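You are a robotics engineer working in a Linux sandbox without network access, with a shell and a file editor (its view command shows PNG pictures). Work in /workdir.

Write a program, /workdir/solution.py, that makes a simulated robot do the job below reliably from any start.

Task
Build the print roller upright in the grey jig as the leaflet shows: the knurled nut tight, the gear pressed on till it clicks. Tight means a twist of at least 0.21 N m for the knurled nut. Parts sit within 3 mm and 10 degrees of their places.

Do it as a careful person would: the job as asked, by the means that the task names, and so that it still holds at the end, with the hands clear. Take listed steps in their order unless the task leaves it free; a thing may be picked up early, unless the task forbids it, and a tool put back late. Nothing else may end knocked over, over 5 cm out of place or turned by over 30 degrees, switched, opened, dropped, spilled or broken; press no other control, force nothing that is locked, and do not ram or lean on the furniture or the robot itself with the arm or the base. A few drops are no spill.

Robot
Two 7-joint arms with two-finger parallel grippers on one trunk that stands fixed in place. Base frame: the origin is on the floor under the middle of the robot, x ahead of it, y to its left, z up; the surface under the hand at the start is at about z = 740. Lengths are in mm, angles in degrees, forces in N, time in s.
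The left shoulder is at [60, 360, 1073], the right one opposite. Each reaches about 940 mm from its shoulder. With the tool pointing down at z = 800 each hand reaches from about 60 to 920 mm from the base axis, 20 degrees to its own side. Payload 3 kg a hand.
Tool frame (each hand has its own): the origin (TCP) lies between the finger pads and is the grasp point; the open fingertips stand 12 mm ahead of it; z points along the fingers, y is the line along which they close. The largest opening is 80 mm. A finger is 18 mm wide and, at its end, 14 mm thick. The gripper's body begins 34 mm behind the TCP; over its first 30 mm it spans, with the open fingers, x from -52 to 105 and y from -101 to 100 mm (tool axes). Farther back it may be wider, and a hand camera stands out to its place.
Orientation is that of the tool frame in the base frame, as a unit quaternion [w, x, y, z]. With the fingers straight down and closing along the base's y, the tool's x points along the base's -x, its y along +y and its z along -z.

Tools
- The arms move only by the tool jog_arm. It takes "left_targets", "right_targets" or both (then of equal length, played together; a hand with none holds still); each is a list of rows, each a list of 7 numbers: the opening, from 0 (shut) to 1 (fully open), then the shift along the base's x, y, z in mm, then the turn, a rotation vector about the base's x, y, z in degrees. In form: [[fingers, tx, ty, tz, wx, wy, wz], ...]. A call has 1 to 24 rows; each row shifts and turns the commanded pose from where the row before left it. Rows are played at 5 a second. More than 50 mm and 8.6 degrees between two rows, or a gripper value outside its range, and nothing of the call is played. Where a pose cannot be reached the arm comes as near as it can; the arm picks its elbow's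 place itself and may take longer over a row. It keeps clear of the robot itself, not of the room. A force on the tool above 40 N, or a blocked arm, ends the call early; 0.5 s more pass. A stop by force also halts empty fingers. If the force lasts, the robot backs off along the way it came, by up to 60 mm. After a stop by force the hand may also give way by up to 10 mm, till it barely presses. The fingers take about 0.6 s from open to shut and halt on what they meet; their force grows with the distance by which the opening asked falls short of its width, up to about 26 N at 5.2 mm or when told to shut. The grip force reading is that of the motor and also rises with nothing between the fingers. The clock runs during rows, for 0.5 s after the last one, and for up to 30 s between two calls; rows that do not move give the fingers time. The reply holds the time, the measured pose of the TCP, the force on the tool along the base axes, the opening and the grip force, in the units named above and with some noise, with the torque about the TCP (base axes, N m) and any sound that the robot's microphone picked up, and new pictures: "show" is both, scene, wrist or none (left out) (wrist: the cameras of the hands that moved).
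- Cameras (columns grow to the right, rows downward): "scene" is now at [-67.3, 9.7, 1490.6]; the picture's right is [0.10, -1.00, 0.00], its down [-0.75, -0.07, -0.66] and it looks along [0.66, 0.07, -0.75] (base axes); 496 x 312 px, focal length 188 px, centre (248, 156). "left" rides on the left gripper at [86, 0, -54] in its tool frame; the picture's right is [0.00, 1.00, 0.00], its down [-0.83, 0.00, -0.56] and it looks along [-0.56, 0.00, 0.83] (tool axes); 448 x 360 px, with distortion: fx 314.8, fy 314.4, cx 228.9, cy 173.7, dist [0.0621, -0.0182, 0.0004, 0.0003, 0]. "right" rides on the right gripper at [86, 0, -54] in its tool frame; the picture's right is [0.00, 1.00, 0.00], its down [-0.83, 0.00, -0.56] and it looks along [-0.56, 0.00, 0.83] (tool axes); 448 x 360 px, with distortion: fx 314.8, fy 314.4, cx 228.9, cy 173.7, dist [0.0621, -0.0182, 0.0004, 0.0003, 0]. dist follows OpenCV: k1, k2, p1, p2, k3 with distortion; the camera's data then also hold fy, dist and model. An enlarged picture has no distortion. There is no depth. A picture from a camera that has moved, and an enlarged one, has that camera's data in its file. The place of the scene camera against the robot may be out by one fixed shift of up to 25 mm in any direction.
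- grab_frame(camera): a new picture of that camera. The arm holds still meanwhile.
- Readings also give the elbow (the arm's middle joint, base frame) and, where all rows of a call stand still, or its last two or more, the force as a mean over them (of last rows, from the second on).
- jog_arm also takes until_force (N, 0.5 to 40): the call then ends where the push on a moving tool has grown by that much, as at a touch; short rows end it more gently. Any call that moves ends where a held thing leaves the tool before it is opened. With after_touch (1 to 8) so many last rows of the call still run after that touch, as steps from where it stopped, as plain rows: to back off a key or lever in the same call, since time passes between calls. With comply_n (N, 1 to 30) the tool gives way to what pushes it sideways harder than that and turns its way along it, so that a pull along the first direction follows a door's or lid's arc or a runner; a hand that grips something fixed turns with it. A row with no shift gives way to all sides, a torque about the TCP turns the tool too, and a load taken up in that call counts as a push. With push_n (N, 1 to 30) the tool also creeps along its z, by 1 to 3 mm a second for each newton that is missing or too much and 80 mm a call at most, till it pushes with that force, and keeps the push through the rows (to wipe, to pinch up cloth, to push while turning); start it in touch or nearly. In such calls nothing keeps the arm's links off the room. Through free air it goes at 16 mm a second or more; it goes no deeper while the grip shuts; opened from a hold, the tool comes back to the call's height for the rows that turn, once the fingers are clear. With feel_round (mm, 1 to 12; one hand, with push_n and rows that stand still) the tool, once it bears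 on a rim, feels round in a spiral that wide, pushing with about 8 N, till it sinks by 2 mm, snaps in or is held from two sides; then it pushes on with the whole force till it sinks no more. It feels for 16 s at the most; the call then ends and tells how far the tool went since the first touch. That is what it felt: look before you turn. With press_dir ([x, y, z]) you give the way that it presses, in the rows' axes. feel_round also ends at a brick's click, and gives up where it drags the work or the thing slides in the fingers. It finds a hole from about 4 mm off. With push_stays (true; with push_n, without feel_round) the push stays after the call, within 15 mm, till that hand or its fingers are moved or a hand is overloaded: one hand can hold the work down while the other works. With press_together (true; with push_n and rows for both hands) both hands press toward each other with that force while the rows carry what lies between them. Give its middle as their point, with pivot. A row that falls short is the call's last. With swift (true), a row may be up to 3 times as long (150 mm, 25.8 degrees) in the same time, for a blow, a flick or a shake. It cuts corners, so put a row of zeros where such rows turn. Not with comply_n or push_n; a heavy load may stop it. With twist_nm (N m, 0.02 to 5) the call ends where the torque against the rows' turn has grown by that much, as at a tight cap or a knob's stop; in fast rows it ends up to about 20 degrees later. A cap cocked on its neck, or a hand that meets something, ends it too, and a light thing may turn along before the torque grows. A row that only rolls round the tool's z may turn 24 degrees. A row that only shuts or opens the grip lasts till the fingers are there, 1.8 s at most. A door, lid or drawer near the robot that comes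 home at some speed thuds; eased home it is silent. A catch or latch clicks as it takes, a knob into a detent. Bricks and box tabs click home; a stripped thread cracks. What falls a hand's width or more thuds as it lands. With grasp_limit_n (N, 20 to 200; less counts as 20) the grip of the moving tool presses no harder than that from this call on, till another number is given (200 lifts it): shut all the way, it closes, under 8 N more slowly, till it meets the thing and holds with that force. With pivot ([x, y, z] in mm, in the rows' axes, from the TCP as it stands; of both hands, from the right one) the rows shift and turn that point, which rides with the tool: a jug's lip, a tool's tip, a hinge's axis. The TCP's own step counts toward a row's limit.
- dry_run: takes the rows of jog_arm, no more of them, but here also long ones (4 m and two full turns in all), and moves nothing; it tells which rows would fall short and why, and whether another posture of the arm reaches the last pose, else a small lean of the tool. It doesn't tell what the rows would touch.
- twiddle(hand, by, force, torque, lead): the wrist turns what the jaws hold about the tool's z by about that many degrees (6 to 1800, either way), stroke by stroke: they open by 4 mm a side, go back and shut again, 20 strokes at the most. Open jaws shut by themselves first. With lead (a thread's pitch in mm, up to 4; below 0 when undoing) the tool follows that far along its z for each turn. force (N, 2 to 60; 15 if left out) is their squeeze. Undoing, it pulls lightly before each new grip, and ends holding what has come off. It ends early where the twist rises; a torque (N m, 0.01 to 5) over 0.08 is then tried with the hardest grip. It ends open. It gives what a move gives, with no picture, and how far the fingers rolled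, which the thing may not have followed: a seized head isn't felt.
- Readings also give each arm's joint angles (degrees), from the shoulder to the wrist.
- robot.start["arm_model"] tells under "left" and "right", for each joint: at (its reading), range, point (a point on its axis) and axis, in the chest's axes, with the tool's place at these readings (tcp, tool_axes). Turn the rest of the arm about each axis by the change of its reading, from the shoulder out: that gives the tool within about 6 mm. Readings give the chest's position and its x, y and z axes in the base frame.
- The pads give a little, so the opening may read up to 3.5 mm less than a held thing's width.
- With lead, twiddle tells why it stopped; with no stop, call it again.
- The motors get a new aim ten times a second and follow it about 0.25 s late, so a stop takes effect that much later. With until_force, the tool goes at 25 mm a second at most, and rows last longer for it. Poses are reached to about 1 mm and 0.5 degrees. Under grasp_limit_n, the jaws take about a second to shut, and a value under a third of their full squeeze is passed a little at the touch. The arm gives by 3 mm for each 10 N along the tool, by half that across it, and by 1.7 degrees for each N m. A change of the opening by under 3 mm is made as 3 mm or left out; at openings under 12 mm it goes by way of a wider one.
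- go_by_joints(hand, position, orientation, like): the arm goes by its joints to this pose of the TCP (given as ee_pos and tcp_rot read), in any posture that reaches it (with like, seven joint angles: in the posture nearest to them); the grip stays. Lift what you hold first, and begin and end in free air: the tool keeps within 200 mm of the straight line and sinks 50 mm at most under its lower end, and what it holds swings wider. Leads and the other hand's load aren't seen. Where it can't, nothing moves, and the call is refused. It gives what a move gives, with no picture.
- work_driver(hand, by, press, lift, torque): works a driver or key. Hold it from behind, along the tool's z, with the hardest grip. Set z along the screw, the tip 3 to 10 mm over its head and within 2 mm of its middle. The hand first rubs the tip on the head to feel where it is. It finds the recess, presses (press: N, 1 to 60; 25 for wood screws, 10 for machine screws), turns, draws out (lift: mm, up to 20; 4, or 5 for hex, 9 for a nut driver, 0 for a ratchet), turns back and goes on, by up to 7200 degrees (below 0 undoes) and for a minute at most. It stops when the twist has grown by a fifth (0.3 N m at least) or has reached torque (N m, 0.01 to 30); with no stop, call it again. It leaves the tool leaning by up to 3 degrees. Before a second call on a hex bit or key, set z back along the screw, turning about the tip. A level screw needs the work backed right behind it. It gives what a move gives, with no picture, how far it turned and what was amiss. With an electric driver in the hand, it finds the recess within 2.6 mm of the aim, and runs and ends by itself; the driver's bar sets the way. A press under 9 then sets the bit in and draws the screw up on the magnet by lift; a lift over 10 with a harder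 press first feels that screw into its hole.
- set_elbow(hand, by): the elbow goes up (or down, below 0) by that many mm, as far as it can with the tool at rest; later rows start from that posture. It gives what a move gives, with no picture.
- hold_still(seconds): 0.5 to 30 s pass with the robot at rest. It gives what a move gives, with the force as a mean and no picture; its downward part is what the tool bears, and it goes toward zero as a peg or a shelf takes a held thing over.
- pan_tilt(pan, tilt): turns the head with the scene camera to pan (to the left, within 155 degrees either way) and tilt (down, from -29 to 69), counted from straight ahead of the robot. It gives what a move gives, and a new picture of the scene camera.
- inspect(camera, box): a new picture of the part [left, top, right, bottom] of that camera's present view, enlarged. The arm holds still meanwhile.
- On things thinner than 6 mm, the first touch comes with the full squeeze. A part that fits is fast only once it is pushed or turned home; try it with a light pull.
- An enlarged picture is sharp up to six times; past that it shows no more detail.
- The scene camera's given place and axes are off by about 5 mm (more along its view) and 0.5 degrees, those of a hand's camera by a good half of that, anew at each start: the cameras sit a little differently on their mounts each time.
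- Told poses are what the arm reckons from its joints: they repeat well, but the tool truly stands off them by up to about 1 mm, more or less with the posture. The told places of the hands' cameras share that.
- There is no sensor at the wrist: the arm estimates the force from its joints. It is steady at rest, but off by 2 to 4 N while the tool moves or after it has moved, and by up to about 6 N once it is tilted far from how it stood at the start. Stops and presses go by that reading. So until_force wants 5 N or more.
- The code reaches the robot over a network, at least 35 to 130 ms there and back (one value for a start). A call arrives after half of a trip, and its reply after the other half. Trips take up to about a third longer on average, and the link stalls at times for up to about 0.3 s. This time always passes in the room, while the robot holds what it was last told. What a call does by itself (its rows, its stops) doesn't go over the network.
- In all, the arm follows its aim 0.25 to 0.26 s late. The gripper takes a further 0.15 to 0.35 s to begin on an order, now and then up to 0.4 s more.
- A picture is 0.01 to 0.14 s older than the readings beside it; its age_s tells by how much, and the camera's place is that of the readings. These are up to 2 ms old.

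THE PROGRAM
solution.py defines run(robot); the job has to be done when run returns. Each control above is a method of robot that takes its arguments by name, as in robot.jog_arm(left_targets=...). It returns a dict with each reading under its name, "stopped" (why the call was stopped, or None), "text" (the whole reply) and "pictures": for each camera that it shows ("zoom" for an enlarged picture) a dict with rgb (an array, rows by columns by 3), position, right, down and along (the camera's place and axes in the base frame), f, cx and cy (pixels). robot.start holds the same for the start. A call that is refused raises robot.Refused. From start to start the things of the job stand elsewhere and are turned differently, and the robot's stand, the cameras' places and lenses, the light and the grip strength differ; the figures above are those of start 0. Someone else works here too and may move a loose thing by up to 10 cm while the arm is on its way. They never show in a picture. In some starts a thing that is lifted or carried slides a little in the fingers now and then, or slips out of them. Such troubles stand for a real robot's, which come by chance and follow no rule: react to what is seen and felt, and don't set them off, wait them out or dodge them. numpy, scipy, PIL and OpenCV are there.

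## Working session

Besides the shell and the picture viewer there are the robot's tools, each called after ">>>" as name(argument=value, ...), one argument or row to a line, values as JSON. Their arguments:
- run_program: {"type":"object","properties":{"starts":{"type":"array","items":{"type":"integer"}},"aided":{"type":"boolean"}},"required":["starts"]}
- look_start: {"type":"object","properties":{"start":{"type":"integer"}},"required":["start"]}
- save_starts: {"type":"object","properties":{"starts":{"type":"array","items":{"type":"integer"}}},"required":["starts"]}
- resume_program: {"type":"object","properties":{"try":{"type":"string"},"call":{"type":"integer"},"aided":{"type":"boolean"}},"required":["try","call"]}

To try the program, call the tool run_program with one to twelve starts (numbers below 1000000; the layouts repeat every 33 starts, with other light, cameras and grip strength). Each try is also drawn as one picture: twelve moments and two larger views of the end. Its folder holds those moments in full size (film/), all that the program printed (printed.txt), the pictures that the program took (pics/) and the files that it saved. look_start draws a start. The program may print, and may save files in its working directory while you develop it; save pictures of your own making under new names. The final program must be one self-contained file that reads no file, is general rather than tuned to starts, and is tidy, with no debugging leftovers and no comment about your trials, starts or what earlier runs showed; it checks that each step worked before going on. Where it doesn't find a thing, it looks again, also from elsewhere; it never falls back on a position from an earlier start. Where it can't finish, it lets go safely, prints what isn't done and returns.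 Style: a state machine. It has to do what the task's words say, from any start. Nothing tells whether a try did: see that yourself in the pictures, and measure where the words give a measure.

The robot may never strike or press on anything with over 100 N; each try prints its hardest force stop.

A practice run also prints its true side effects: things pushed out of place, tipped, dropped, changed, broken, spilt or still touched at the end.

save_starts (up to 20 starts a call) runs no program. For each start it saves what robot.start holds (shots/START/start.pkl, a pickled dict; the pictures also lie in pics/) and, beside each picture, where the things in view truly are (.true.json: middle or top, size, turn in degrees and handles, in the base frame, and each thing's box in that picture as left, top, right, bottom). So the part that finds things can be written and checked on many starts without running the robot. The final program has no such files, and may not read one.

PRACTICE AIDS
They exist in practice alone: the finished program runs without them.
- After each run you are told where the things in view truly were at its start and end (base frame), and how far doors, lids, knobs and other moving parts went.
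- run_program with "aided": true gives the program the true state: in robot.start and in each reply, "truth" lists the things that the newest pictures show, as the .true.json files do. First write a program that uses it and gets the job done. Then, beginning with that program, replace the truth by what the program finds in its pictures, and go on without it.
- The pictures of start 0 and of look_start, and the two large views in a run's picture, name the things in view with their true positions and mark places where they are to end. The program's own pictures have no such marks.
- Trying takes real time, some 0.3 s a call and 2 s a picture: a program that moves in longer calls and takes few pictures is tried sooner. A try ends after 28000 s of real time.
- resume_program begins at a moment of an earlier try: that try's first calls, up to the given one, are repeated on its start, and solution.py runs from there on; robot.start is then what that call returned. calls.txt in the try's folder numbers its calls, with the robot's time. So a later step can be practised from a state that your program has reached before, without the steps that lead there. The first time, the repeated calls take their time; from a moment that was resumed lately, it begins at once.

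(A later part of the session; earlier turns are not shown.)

View /workdir/dev/a.png

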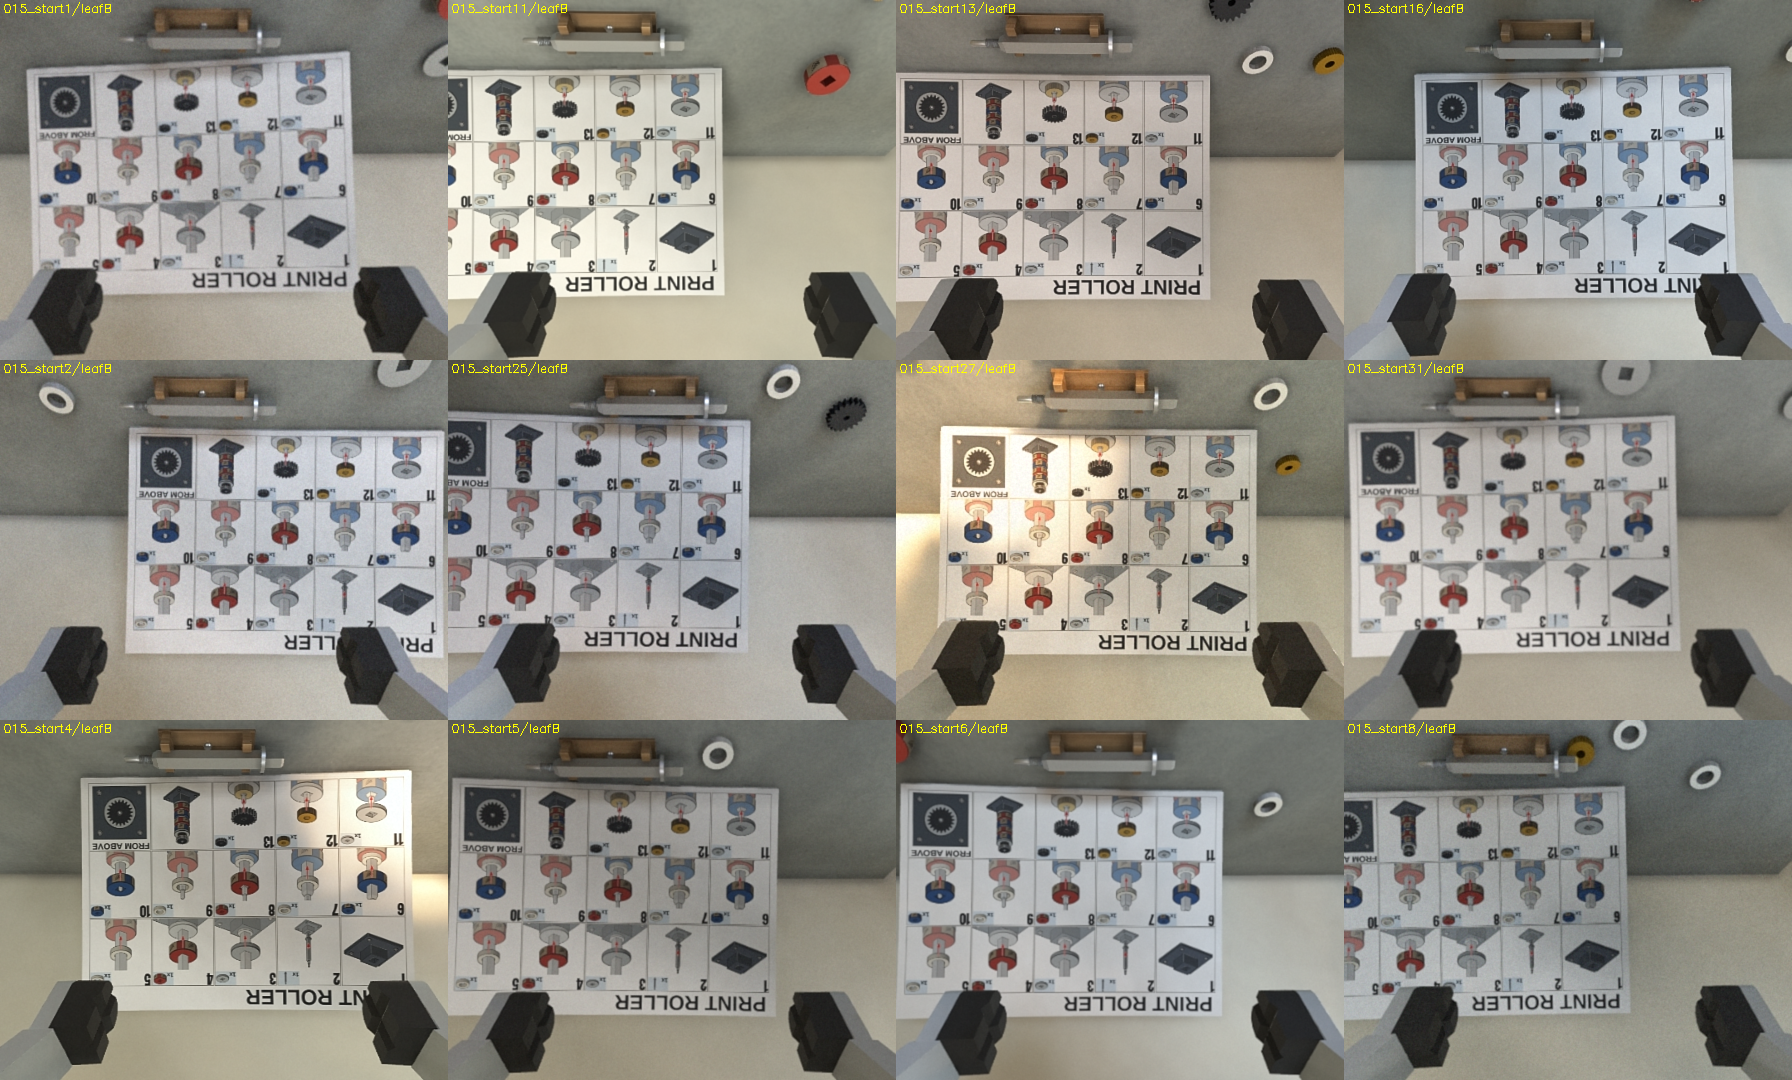

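```bash
cd /workdir && ls && ls dev && cat dev/lib1.py && cat dev/kin.py
```

```text
dev
pics
runs
shots
solution.py
start0
a.png
b.png
fit0.py
kin.py
leaf0.png
lib0.py
lib1.py
m0.npy
m0.png
m1.png
m2.png
mont.py
reach.py
stitch.py
t1.py
t2.py
tab.py
import numpy as np, cv2, pickle
from scipy.spatial.transform import Rotation as Rot
np.set_printoptions(precision=2,suppress=True,linewidth=200)
DOWN = np.diag([-1.,1.,-1.])
def rz(a): return Rot.from_euler('z',a,degrees=True).as_matrix()
def rx(a): return Rot.from_euler('x',a,degrees=True).as_matrix()
def ry(a): return Rot.from_euler('y',a,degrees=True).as_matrix()
def q2m(q): return Rot.from_quat([q[1],q[2],q[3],q[0]]).as_matrix()
CAMP=np.array([86.,0,-54]); CAMA=np.array([-0.5604,0,0.8282])
def view_pose(X,R,dist): return np.array(X,float)-R@CAMA*dist-R@CAMP
def proj(p,X):
    d=np.array(X,float)-p['position']; z=d@p['along']
    return np.stack([p['cx']+p['f']*(d@p['right'])/z,p['cy']+p['f']*(d@p['down'])/z],-1)
KNOWN=('ee_pos','tcp_rot','contact_force','wrist_torque','width','grasp_force','joint angles','elbow')
class H:
    def __init__(s,robot,grip=1.0):
        s.r=robot; s.last=robot.start; s.grip={'left':grip,'right':1.0}
        if 'left_ee_pos' not in s.last: s.last=robot.hold_still(seconds=0.5)
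    def pose(s,h='left'): return np.array(s.last[h+'_ee_pos']), q2m(s.last[h+'_tcp_rot'])
    def show(s,tag,h='left'):
        l=s.last
        ex={k:v for k,v in l.items() if k.split('_',1)[-1] not in KNOWN and k not in('text','pictures','truth','time_s','chest position','chest axes','head pan, tilt') and v is not None and 'joints allow' not in k and 'stopped in' not in k and 'right_mean' not in k}
        print(f"{l['time_s']:6.1f} {tag}: p{l[h+'_ee_pos']} q{[int(a) for a in l[h+'_joint angles']]} F{l[h+'_contact_force']} T{l[h+'_wrist_torque']} w{l[h+'_width']} g{l[h+'_grasp_force']}",ex or '')
    def jog(s,rows,h='left',tag='jog',**k):
        for i in range(0,len(rows),24):
            s.last=s.r.jog_arm(**{h+'_targets':[[float(a) for a in r] for r in rows[i:i+24]]},**k)
            if s.last['stopped']: break
        s.show(tag,h); return s.last
    def rel(s,d,w=(0,0,0),h='left',step=45,ang=8,tag=None,**k):
        d=np.array(d,float);w=np.array(w,float)
        n=int(max(1,np.ceil(np.linalg.norm(d)/step),np.ceil(np.linalg.norm(w)/ang)))
        return s.jog([[s.grip[h],*d/n,*w/n]]*n,h,tag or f'rel {d} {w}',**k)
    def move(s,p,R,h='left',**k):
        p0,R0=s.pose(h)
        r=s.rel(np.array(p,float)-p0,Rot.from_matrix(R@R0.T).as_rotvec(degrees=True),h,tag=f'move {np.round(p,1)}',**k)
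        e=Rot.from_matrix(R@s.pose(h)[1].T).as_rotvec(degrees=True)
        if np.linalg.norm(e)>0.7: print('    rot err',e)
        return r
    def fingers(s,w,h='left',**k):
        s.grip[h]=w/80; return s.jog([[w/80,0,0,0,0,0,0]]*3,h,f'fingers {w}',**k)
    def still(s,t=0.6,h='left'):
        s.last=s.r.hold_still(seconds=t); s.show('still',h)
    def zoom(s,box,name,cam='left'):
        r=s.r.inspect(camera=cam,box=[int(b) for b in box]); p=r['pictures']['zoom']
        s.save(p,name,r); return r
    def shot(s,name,cam='left'):
        r=s.r.grab_frame(camera=cam); p=r['pictures'][cam]; s.save(p,name,r); return r
    def save(s,p,name,r):
        p['truth']=r.get('truth'); p['last']={k:v for k,v in s.last.items() if k not in('pictures','arm_model')}
        cv2.imwrite(name+'.png',np.ascontiguousarray(p['rgb'][:,:,::-1])); pickle.dump(p,open(name+'.pkl','wb'))
    def zoom_at(s,X,half,name,cam='left'):
        if cam=='scene': c=s.r.grab_frame(camera='scene')['pictures']['scene']; W,Hh=496,312
        else:
            p0,R=s.pose(cam); W,Hh=448,360
            c=dict(position=p0+R@CAMP,along=R@CAMA,right=R[:,1],down=R@np.array([-0.8282,0,-0.5604]),f=314.8,cx=228.9,cy=173.7)
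        u=proj(c,X); z=(np.array(X)-c['position'])@c['along']; w=max(half*c['f']/z,26)
        return s.zoom([max(0,u[0]-w*1.244),max(0,u[1]-w),min(W,u[0]+w*1.244),min(Hh,u[1]+w)],name,cam)
def tell(r,*names):
    for t in r.get('truth') or []:
        if any(n in t['name'] for n in names): print('    truth',{k:v for k,v in t.items() if k not in('box','size')})
import numpy as np,pickle
from scipy.spatial.transform import Rotation as Rot
from scipy.optimize import least_squares
from lib0 import *
AM=pickle.load(open('/workdir/shots/0/start.pkl','rb'))['arm_model']
C=np.array([0,0,1073.])
def fk(h,q,full=False):
    m=AM[h]; R=np.eye(3); t=np.zeros(3); P=[];A=[]
    for i in range(7):
        a=np.array(m['axis'][i]);a/=np.linalg.norm(a);p=np.array(m['point'][i])
        P.append(R@p+t+C);A.append(R@a)
        Ri=Rot.from_rotvec(a*np.radians(q[i]-m['at'][i])).as_matrix()
        t=R@(p-Ri@p)+t; R=R@Ri
    tcp=R@np.array(m['tcp'])+t+C; T=R@np.array(m['tool_axes']).T
    return (tcp,T,np.array(P),np.array(A)) if full else (tcp,T)
def ik(h,p,R,q0):
    rg=np.array(AM[h]['range'])
    q=np.array(q0,float)
    for it in range(150):
        tcp,T,P,A=fk(h,q,True)
        e=np.r_[(p-tcp)/300,Rot.from_matrix(R@T.T).as_rotvec()]
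        if np.linalg.norm(e)<1e-3: return q,0
        J=np.vstack([np.cross(A,tcp-P).T/300,A.T])
        free=np.ones(7,bool)
        for k in range(3):
            Jf=J*free
            dq=np.degrees(Jf.T@np.linalg.solve(Jf@Jf.T+0.003*np.eye(6),e))
            bad=((q<=rg[:,0])&(dq<0))|((q>=rg[:,1])&(dq>0))
            if not bad.any():break
            free&=~bad
        dq*=min(1,15/np.abs(dq).max())
        q=np.clip(q+dq,rg[:,0],rg[:,1])
    return q,np.linalg.norm(e)
```

```bash
cd /workdir && cat dev/fit0.py && cat dev/t2.py && cat solution.py | tail -80 && cat shots/0/pics/*scene*.true.json | head -100
```

```text
import numpy as np,cv2,pickle
from scipy.spatial.transform import Rotation as Rot
from scipy.optimize import least_squares
class View:
    def __init__(s,p):
        s.rgb=p['rgb']; s.pos=np.array(p['position'],float)
        A=np.array([p['right'],p['down'],p['along']]);u,_,v=np.linalg.svd(A); s.A=u@v
        s.f=np.array([p['f'],p.get('fy',p['f'])]); s.c=np.array([p['cx'],p['cy']])-0.5; s.dist=p.get('dist')
        s.img=cv2.GaussianBlur(np.log(s.rgb.astype(np.float32)+25),(0,0),0.8)
    def proj(s,X,m=np.zeros(6)):
        d=((X-s.pos)@s.A.T-m[:3])@Rot.from_rotvec(m[3:],degrees=True).as_matrix()
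        n=d[...,:2]/d[...,2:]
        if s.dist is not None:
            k1,k2,p1,p2,_=s.dist; x,y=n[...,0],n[...,1]; r=x*x+y*y; g=1+k1*r+k2*r*r
            n=np.stack([x*g+2*p1*x*y+p2*(r+2*x*x),y*g+p1*(r+2*y*y)+2*p2*x*y],-1)
        return n*s.f+s.c
def seg(a,b,n=12):
    a=np.array(a,float);b=np.array(b,float);t=np.linspace(.1,.9,n)[:,None]
    return np.stack([a+(b-a)*t,np.tile((b-a)/np.linalg.norm(b-a),(n,1))],1)
def square(w,z,n=12,sides=range(4)):
    c=[(w/2,-w/2,z),(w/2,w/2,z),(-w/2,w/2,z),(-w/2,-w/2,z)]
    return np.concatenate([seg(c[i],c[(i+1)%4],n) for i in sides])
def circle(d,z,n=48,a0=0,a1=360):
    a=np.radians(a0+(np.arange(n)+.5)*(a1-a0)/n)
    return np.stack([np.c_[d/2*np.cos(a),d/2*np.sin(a),0*a+z],np.c_[-np.sin(a),np.cos(a),0*a]],1)
def place(M,R,t):
    o=M@R.T; o[:,0]+=t; return o
def edges(v,M,m,reach):
    u=v.proj(M[:,0],m); t=v.proj(M[:,0]+0.1*M[:,1],m)-u; t/=np.linalg.norm(t,axis=1)[:,None]; n=np.c_[-t[:,1],t[:,0]]
    o=np.arange(-reach-1,reach+1.01,0.5)
    prof=0
    for k in(-2,0,2):
        g=(u[:,None]+n[:,None]*o[None,:,None]+t[:,None]*k).astype(np.float32)
        prof=prof+cv2.remap(v.img,g[...,0],g[...,1],cv2.INTER_CUBIC,borderMode=cv2.BORDER_REPLICATE)/3
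    G=np.linalg.norm(prof[:,2:]-prof[:,:-2],axis=2);o=o[1:-1]
    pk=np.zeros_like(G);pk[:,1:-1]=(G[:,1:-1]>=G[:,2:])&(G[:,1:-1]>=G[:,:-2])
    i=np.argmax(pk*np.sqrt(G)*np.exp(-(o/reach)**2),1).clip(1,len(o)-2);r=np.arange(len(u))
    a,b,c=G[r,i-1],G[r,i],G[r,i+1]
    off=o[i]+0.25*((a-c)/(a-2*b+c-1e-9)).clip(-1,1)
    H,W=v.img.shape[:2]
    w=(b/0.05).clip(0,1)*(u[:,0]>3)*(u[:,0]<W-4)*(u[:,1]>3)*(u[:,1]<H-4)
    return u+n*off[:,None],n,w
def fit(views,model,x0,sig,reaches=(16,10,6,4,3,2.5),mount=None):
    keys=list(x0); x=np.array([x0[k] for k in keys],float); s=np.array([sig.get(k,5) for k in keys]); 
    if mount is None: x=np.r_[x,np.zeros(6)]; s=np.r_[s,3,3,4,.4,.4,.4]
    xi=x.copy()
    un=lambda x:(dict(zip(keys,x)),x[-6:] if mount is None else mount)
    for re in reaches:
        d,m=un(x);E=[edges(v,model(d,v),m,re) for v in views]
        def res(x):
            d,m=un(x)
            return np.concatenate([((v.proj(model(d,v)[:,0],m)-e)*n).sum(1)*w for v,(e,n,w) in zip(views,E)]+[(x-xi)/s])
        r=least_squares(res,x,loss='cauchy',f_scale=re/6);x=r.x
    print('med res',np.median(np.abs(r.fun)).round(3),'inl',(np.abs(r.fun)<0.7).mean().round(2))
    return un(x)
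def draw(v,M,m,k=2):
    im=cv2.resize(v.rgb[:,:,::-1],None,fx=k,fy=k,interpolation=cv2.INTER_CUBIC)
    for u in v.proj(M[:,0],m): cv2.circle(im,tuple(int(round(((a+.5)*k-.5)*16)) for a in u),16,(0,255,0),-1,cv2.LINE_AA,4)
    return im
def L(f): return View(pickle.load(open(f+'.pkl','rb')))
def grid(ims,c):
    H=max(i.shape[0] for i in ims);W=max(i.shape[1] for i in ims)
    ims=[np.pad(i,((0,H-i.shape[0]),(0,W-i.shape[1]),(0,0))) for i in ims]
    while len(ims)%c: ims.append(ims[0]*0)
    return np.vstack([np.hstack(ims[i:i+c]) for i in range(0,len(ims),c)])
from fit0 import *
from lib0 import rz
V=[L(f'../runs/008_start0/jig{i}') for i in range(5)]
def jig(d,v):
    c=v.pos[:2]-[750,140]; sides=[i for i,n in enumerate([(1,0),(0,1),(-1,0),(0,-1)]) if c@n>-60]
    return place(np.concatenate([square(d['pw'],d['pz'],16,sides),square(d['bw'],d['bz']),square(d['sw'],d['bz'],8)]),rz(d['yaw']),[d['x'],d['y'],0])
x0=dict(x=763,y=135,yaw=0,pw=90,pz=746,bw=40,bz=770,sw=15)
d,m=fit(V,jig,x0,{})
print({k:round(float(v),2) for k,v in d.items()},m.round(2)); np.save('m0.npy',m)
cv2.imwrite('a.png',grid([draw(v,jig(d,v),m,1.4) for v in V],3))
KNOWN=('ee_pos','tcp_rot','contact_force','wrist_torque','width','grasp_force','joint angles','elbow')
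class H:
    def __init__(s,robot,grip=1.0):
        s.r=robot; s.last=robot.start; s.grip={'left':grip,'right':1.0}
        if 'left_ee_pos' not in s.last: s.last=robot.hold_still(seconds=0.5)
    def pose(s,h='left'): return np.array(s.last[h+'_ee_pos']), q2m(s.last[h+'_tcp_rot'])
    def show(s,tag,h='left'):
        l=s.last
        ex={k:v for k,v in l.items() if k.split('_',1)[-1] not in KNOWN and k not in('text','pictures','truth','time_s','chest position','chest axes','head pan, tilt') and v is not None and 'joints allow' not in k and 'stopped in' not in k and 'right_mean' not in k}
        print(f"{l['time_s']:6.1f} {tag}: p{l[h+'_ee_pos']} q{[int(a) for a in l[h+'_joint angles']]} F{l[h+'_contact_force']} T{l[h+'_wrist_torque']} w{l[h+'_width']} g{l[h+'_grasp_force']}",ex or '')
    def jog(s,rows,h='left',tag='jog',**k):
        for i in range(0,len(rows),24):
            s.last=s.r.jog_arm(**{h+'_targets':[[float(a) for a in r] for r in rows[i:i+24]]},**k)
            if s.last['stopped']: break
        s.show(tag,h); return s.last
    def rel(s,d,w=(0,0,0),h='left',step=45,ang=8,tag=None,**k):
        d=np.array(d,float);w=np.array(w,float)
        n=int(max(1,np.ceil(np.linalg.norm(d)/step),np.ceil(np.linalg.norm(w)/ang)))
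        return s.jog([[s.grip[h],*d/n,*w/n]]*n,h,tag or f'rel {d} {w}',**k)
    def move(s,p,R,h='left',**k):
        p0,R0=s.pose(h)
        r=s.rel(np.array(p,float)-p0,Rot.from_matrix(R@R0.T).as_rotvec(degrees=True),h,tag=f'move {np.round(p,1)}',**k)
        e=Rot.from_matrix(R@s.pose(h)[1].T).as_rotvec(degrees=True)
        if np.linalg.norm(e)>0.7: print('    rot err',e)
        return r
    def fingers(s,w,h='left',**k):
        s.grip[h]=w/80; return s.jog([[w/80,0,0,0,0,0,0]]*3,h,f'fingers {w}',**k)
    def still(s,t=0.6,h='left'):
        s.last=s.r.hold_still(seconds=t); s.show('still',h)
    def zoom(s,box,name,cam='left'):
        r=s.r.inspect(camera=cam,box=[int(b) for b in box]); p=r['pictures']['zoom']
        s.save(p,name,r); return r
    def shot(s,name,cam='left'):
        r=s.r.grab_frame(camera=cam); p=r['pictures'][cam]; s.save(p,name,r); return r
    def save(s,p,name,r):
        p['truth']=r.get('truth'); p['last']={k:v for k,v in s.last.items() if k not in('pictures','arm_model')}
        cv2.imwrite(name+'.png',np.ascontiguousarray(p['rgb'][:,:,::-1])); pickle.dump(p,open(name+'.pkl','wb'))
    def zoom_at(s,X,half,name,cam='left'):
        if cam=='scene': c=s.r.grab_frame(camera='scene')['pictures']['scene']; W,Hh=496,312
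        else:
            p0,R=s.pose(cam); W,Hh=448,360
            c=dict(position=p0+R@CAMP,along=R@CAMA,right=R[:,1],down=R@np.array([-0.8282,0,-0.5604]),f=314.8,cx=228.9,cy=173.7)
        u=proj(c,X); z=(np.array(X)-c['position'])@c['along']; w=max(half*c['f']/z,26)
        return s.zoom([max(0,u[0]-w*1.244),max(0,u[1]-w),min(W,u[0]+w*1.244),min(Hh,u[1]+w)],name,cam)
def tell(r,*names):
    for t in r.get('truth') or []:
        if any(n in t['name'] for n in names): print('    truth',{k:v for k,v in t.items() if k not in('box','size')})
def lean(az,th): return rz(az)@ry(-th)@rz(180)@DOWN
def run(robot):
    h=H(robot,1); T={}; idx={}
    def save(p,name,r):
        for t in r.get('truth') or []: T[(t['name'],tuple(t['centre']))]=t
        cv2.imwrite(name+'.png',np.ascontiguousarray(p['rgb'][:,:,::-1])); d={k:v for k,v in p.items() if k!='rgb'}
        d['truth']=r.get('truth'); d['tcp']=h.pose(); idx[name]=d
    h.save=save; h.show=lambda *a,**k: (h.last['stopped'] or 'reach' in h.last['text']) and print(a,h.last['stopped'],[l for l in h.last['text'].split('\n') if 'reach' in l])
    for t in robot.start['truth']: T[(t['name'],tuple(t['centre']))]=t
    h.move([450,-450,1100],DOWN,'right')
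    h.move([*h.pose()[0][:2],1080],DOWN)
    for n,(x,y,th) in enumerate([(430,330,30),(430,30,30),(660,30,15),(660,270,15)]):
        h.move([x,y,1070],lean(180,th)); h.still(0.5); h.shot(f's{n}')
        for k,b in enumerate([[0,0,250,200],[198,0,448,200],[0,130,250,330],[198,130,448,330]]): h.zoom(b,f's{n}_{k}')
    S=np.array([k[1] for k in T if 'spindle' in k[0]][-1]); J=S+[2,-135,1]
    h.move([680,J[1],1070],lean(270,0)); h.still(0.5); h.shot('leafA')
    h.move([680,J[1],1070],lean(270,-25)); h.still(0.5); h.shot('leafB')
    def look(X,R,d,name,half):
        h.move(view_pose(X,R,d),R); h.still(0.5); h.zoom_at(X,half,name)
    look(S,lean(270,10),300,'sp0',85); h.shot('sp0w')
    for i in (-1,1): h.zoom_at(S+[60*i,0,0],32,f'sp0_{i}')
    look(J,lean(270,10),220,'j0',55)
    look(J,lean(180,0),200,'j1',55)
    look(J,lean(90,30),200,'j2',55)
    look(J,lean(20,15),200,'j3',55)
    look(J,lean(90,-15),220,'j4',55)
    done=set()
    for k in list(T):
        c=np.array(k[1]); r=np.linalg.norm(c[:2]-[60,360])
        if k[0].split()[-1] in('ring','disc','spacer','nut','gear') and k[0] not in done and 380<r<740 and c[1]<J[1]+70:
            done.add(k[0]); R=lean(90,0 if k[0].split()[-1] in('nut','gear') else 40)
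            h.move([*h.pose()[0][:2],900],R); h.move([c[0],c[1],830],R); h.still(0.5); h.zoom_at(c,36,'p_'+k[0].split()[0])
    pickle.dump((idx,T),open('idx.pkl','wb'))
{"time_s": 0.0, "things": [{"name": "square spindle", "centre": [763.0, 270.0, 769.0], "size": [28.0, 28.0, 180.0], "yaw": 0.0, "tilt": 90, "foot_top_z": [755.0, 783.0], "box": [212, 119, 220, 140]}, {"name": "bearer disc", "centre": [618.0, 109.0, 744.0], "size": [53.0, 53.0, 8.0], "yaw": -75.0, "tilt": 0, "foot_top_z": [740.0, 748.0], "box": [236, 148, 246, 156]}, {"name": "red print ring", "centre": [591.0, -108.0, 750.0], "size": [51.0, 51.0, 20.0], "yaw": -66.0, "tilt": 0, "foot_top_z": [740.0, 760.0], "box": [277, 153, 288, 163]}, {"name": "white spacer", "centre": [698.0, 13.0, 744.0], "size": [36.0, 36.0, 9.0], "yaw": -93.0, "tilt": 0, "foot_top_z": [740.0, 749.0]}, {"name": "blue print ring", "centre": [400.0, 153.0, 750.0], "size": [51.0, 51.0, 20.0], "yaw": 72.0, "tilt": 0, "foot_top_z": [740.0, 760.0], "box": [219, 179, 231, 191]}, {"name": "white spacer", "centre": [443.0, 328.0, 744.0], "size": [36.0, 36.0, 9.0], "yaw": -161.0, "tilt": 0, "foot_top_z": [740.0, 749.0], "box": [187, 171, 195, 178]}, {"name": "red print ring", "centre": [658.0, 202.0, 750.0], "size": [51.0, 51.0, 20.0], "yaw": 61.0, "tilt": 0, "foot_top_z": [740.0, 760.0], "box": [220, 140, 230, 149]}, {"name": "white spacer", "centre": [871.0, 250.0, 744.0], "size": [36.0, 36.0, 9.0], "yaw": -33.0, "tilt": 0, "foot_top_z": [740.0, 749.0]}, {"name": "blue print ring", "centre": [878.0, 150.0, 750.0], "size": [51.0, 51.0, 20.0], "yaw": -6.0, "tilt": 0, "foot_top_z": [740.0, 760.0], "box": [236, 116, 244, 124]}, {"name": "bearer disc", "centre": [558.0, 208.0, 744.0], "size": [53.0, 53.0, 8.0], "yaw": 97.0, "tilt": 0, "foot_top_z":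 [740.0, 748.0], "box": [215, 154, 226, 163]}, {"name": "knurled nut", "centre": [474.0, 44.0, 746.0], "size": [32.0, 32.0, 12.0], "yaw": 86.0, "tilt": 0, "foot_top_z": [740.0, 752.0], "box": [247, 171, 254, 178]}, {"name": "black drive gear", "centre": [532.0, 51.0, 745.0], "size": [44.0, 44.0, 11.0], "yaw": -94.0, "tilt": 0, "foot_top_z": [740.0, 751.0], "box": [246, 161, 255, 169]}, {"name": "leaflet", "centre": [727.0, 413.0, 873.0], "size": [420.0, 193.0, 265.0], "yaw": 1.0, "tilt": 0, "foot_top_z": [740.0, 1005.0], "box": [150, 87, 216, 163]}]}
```

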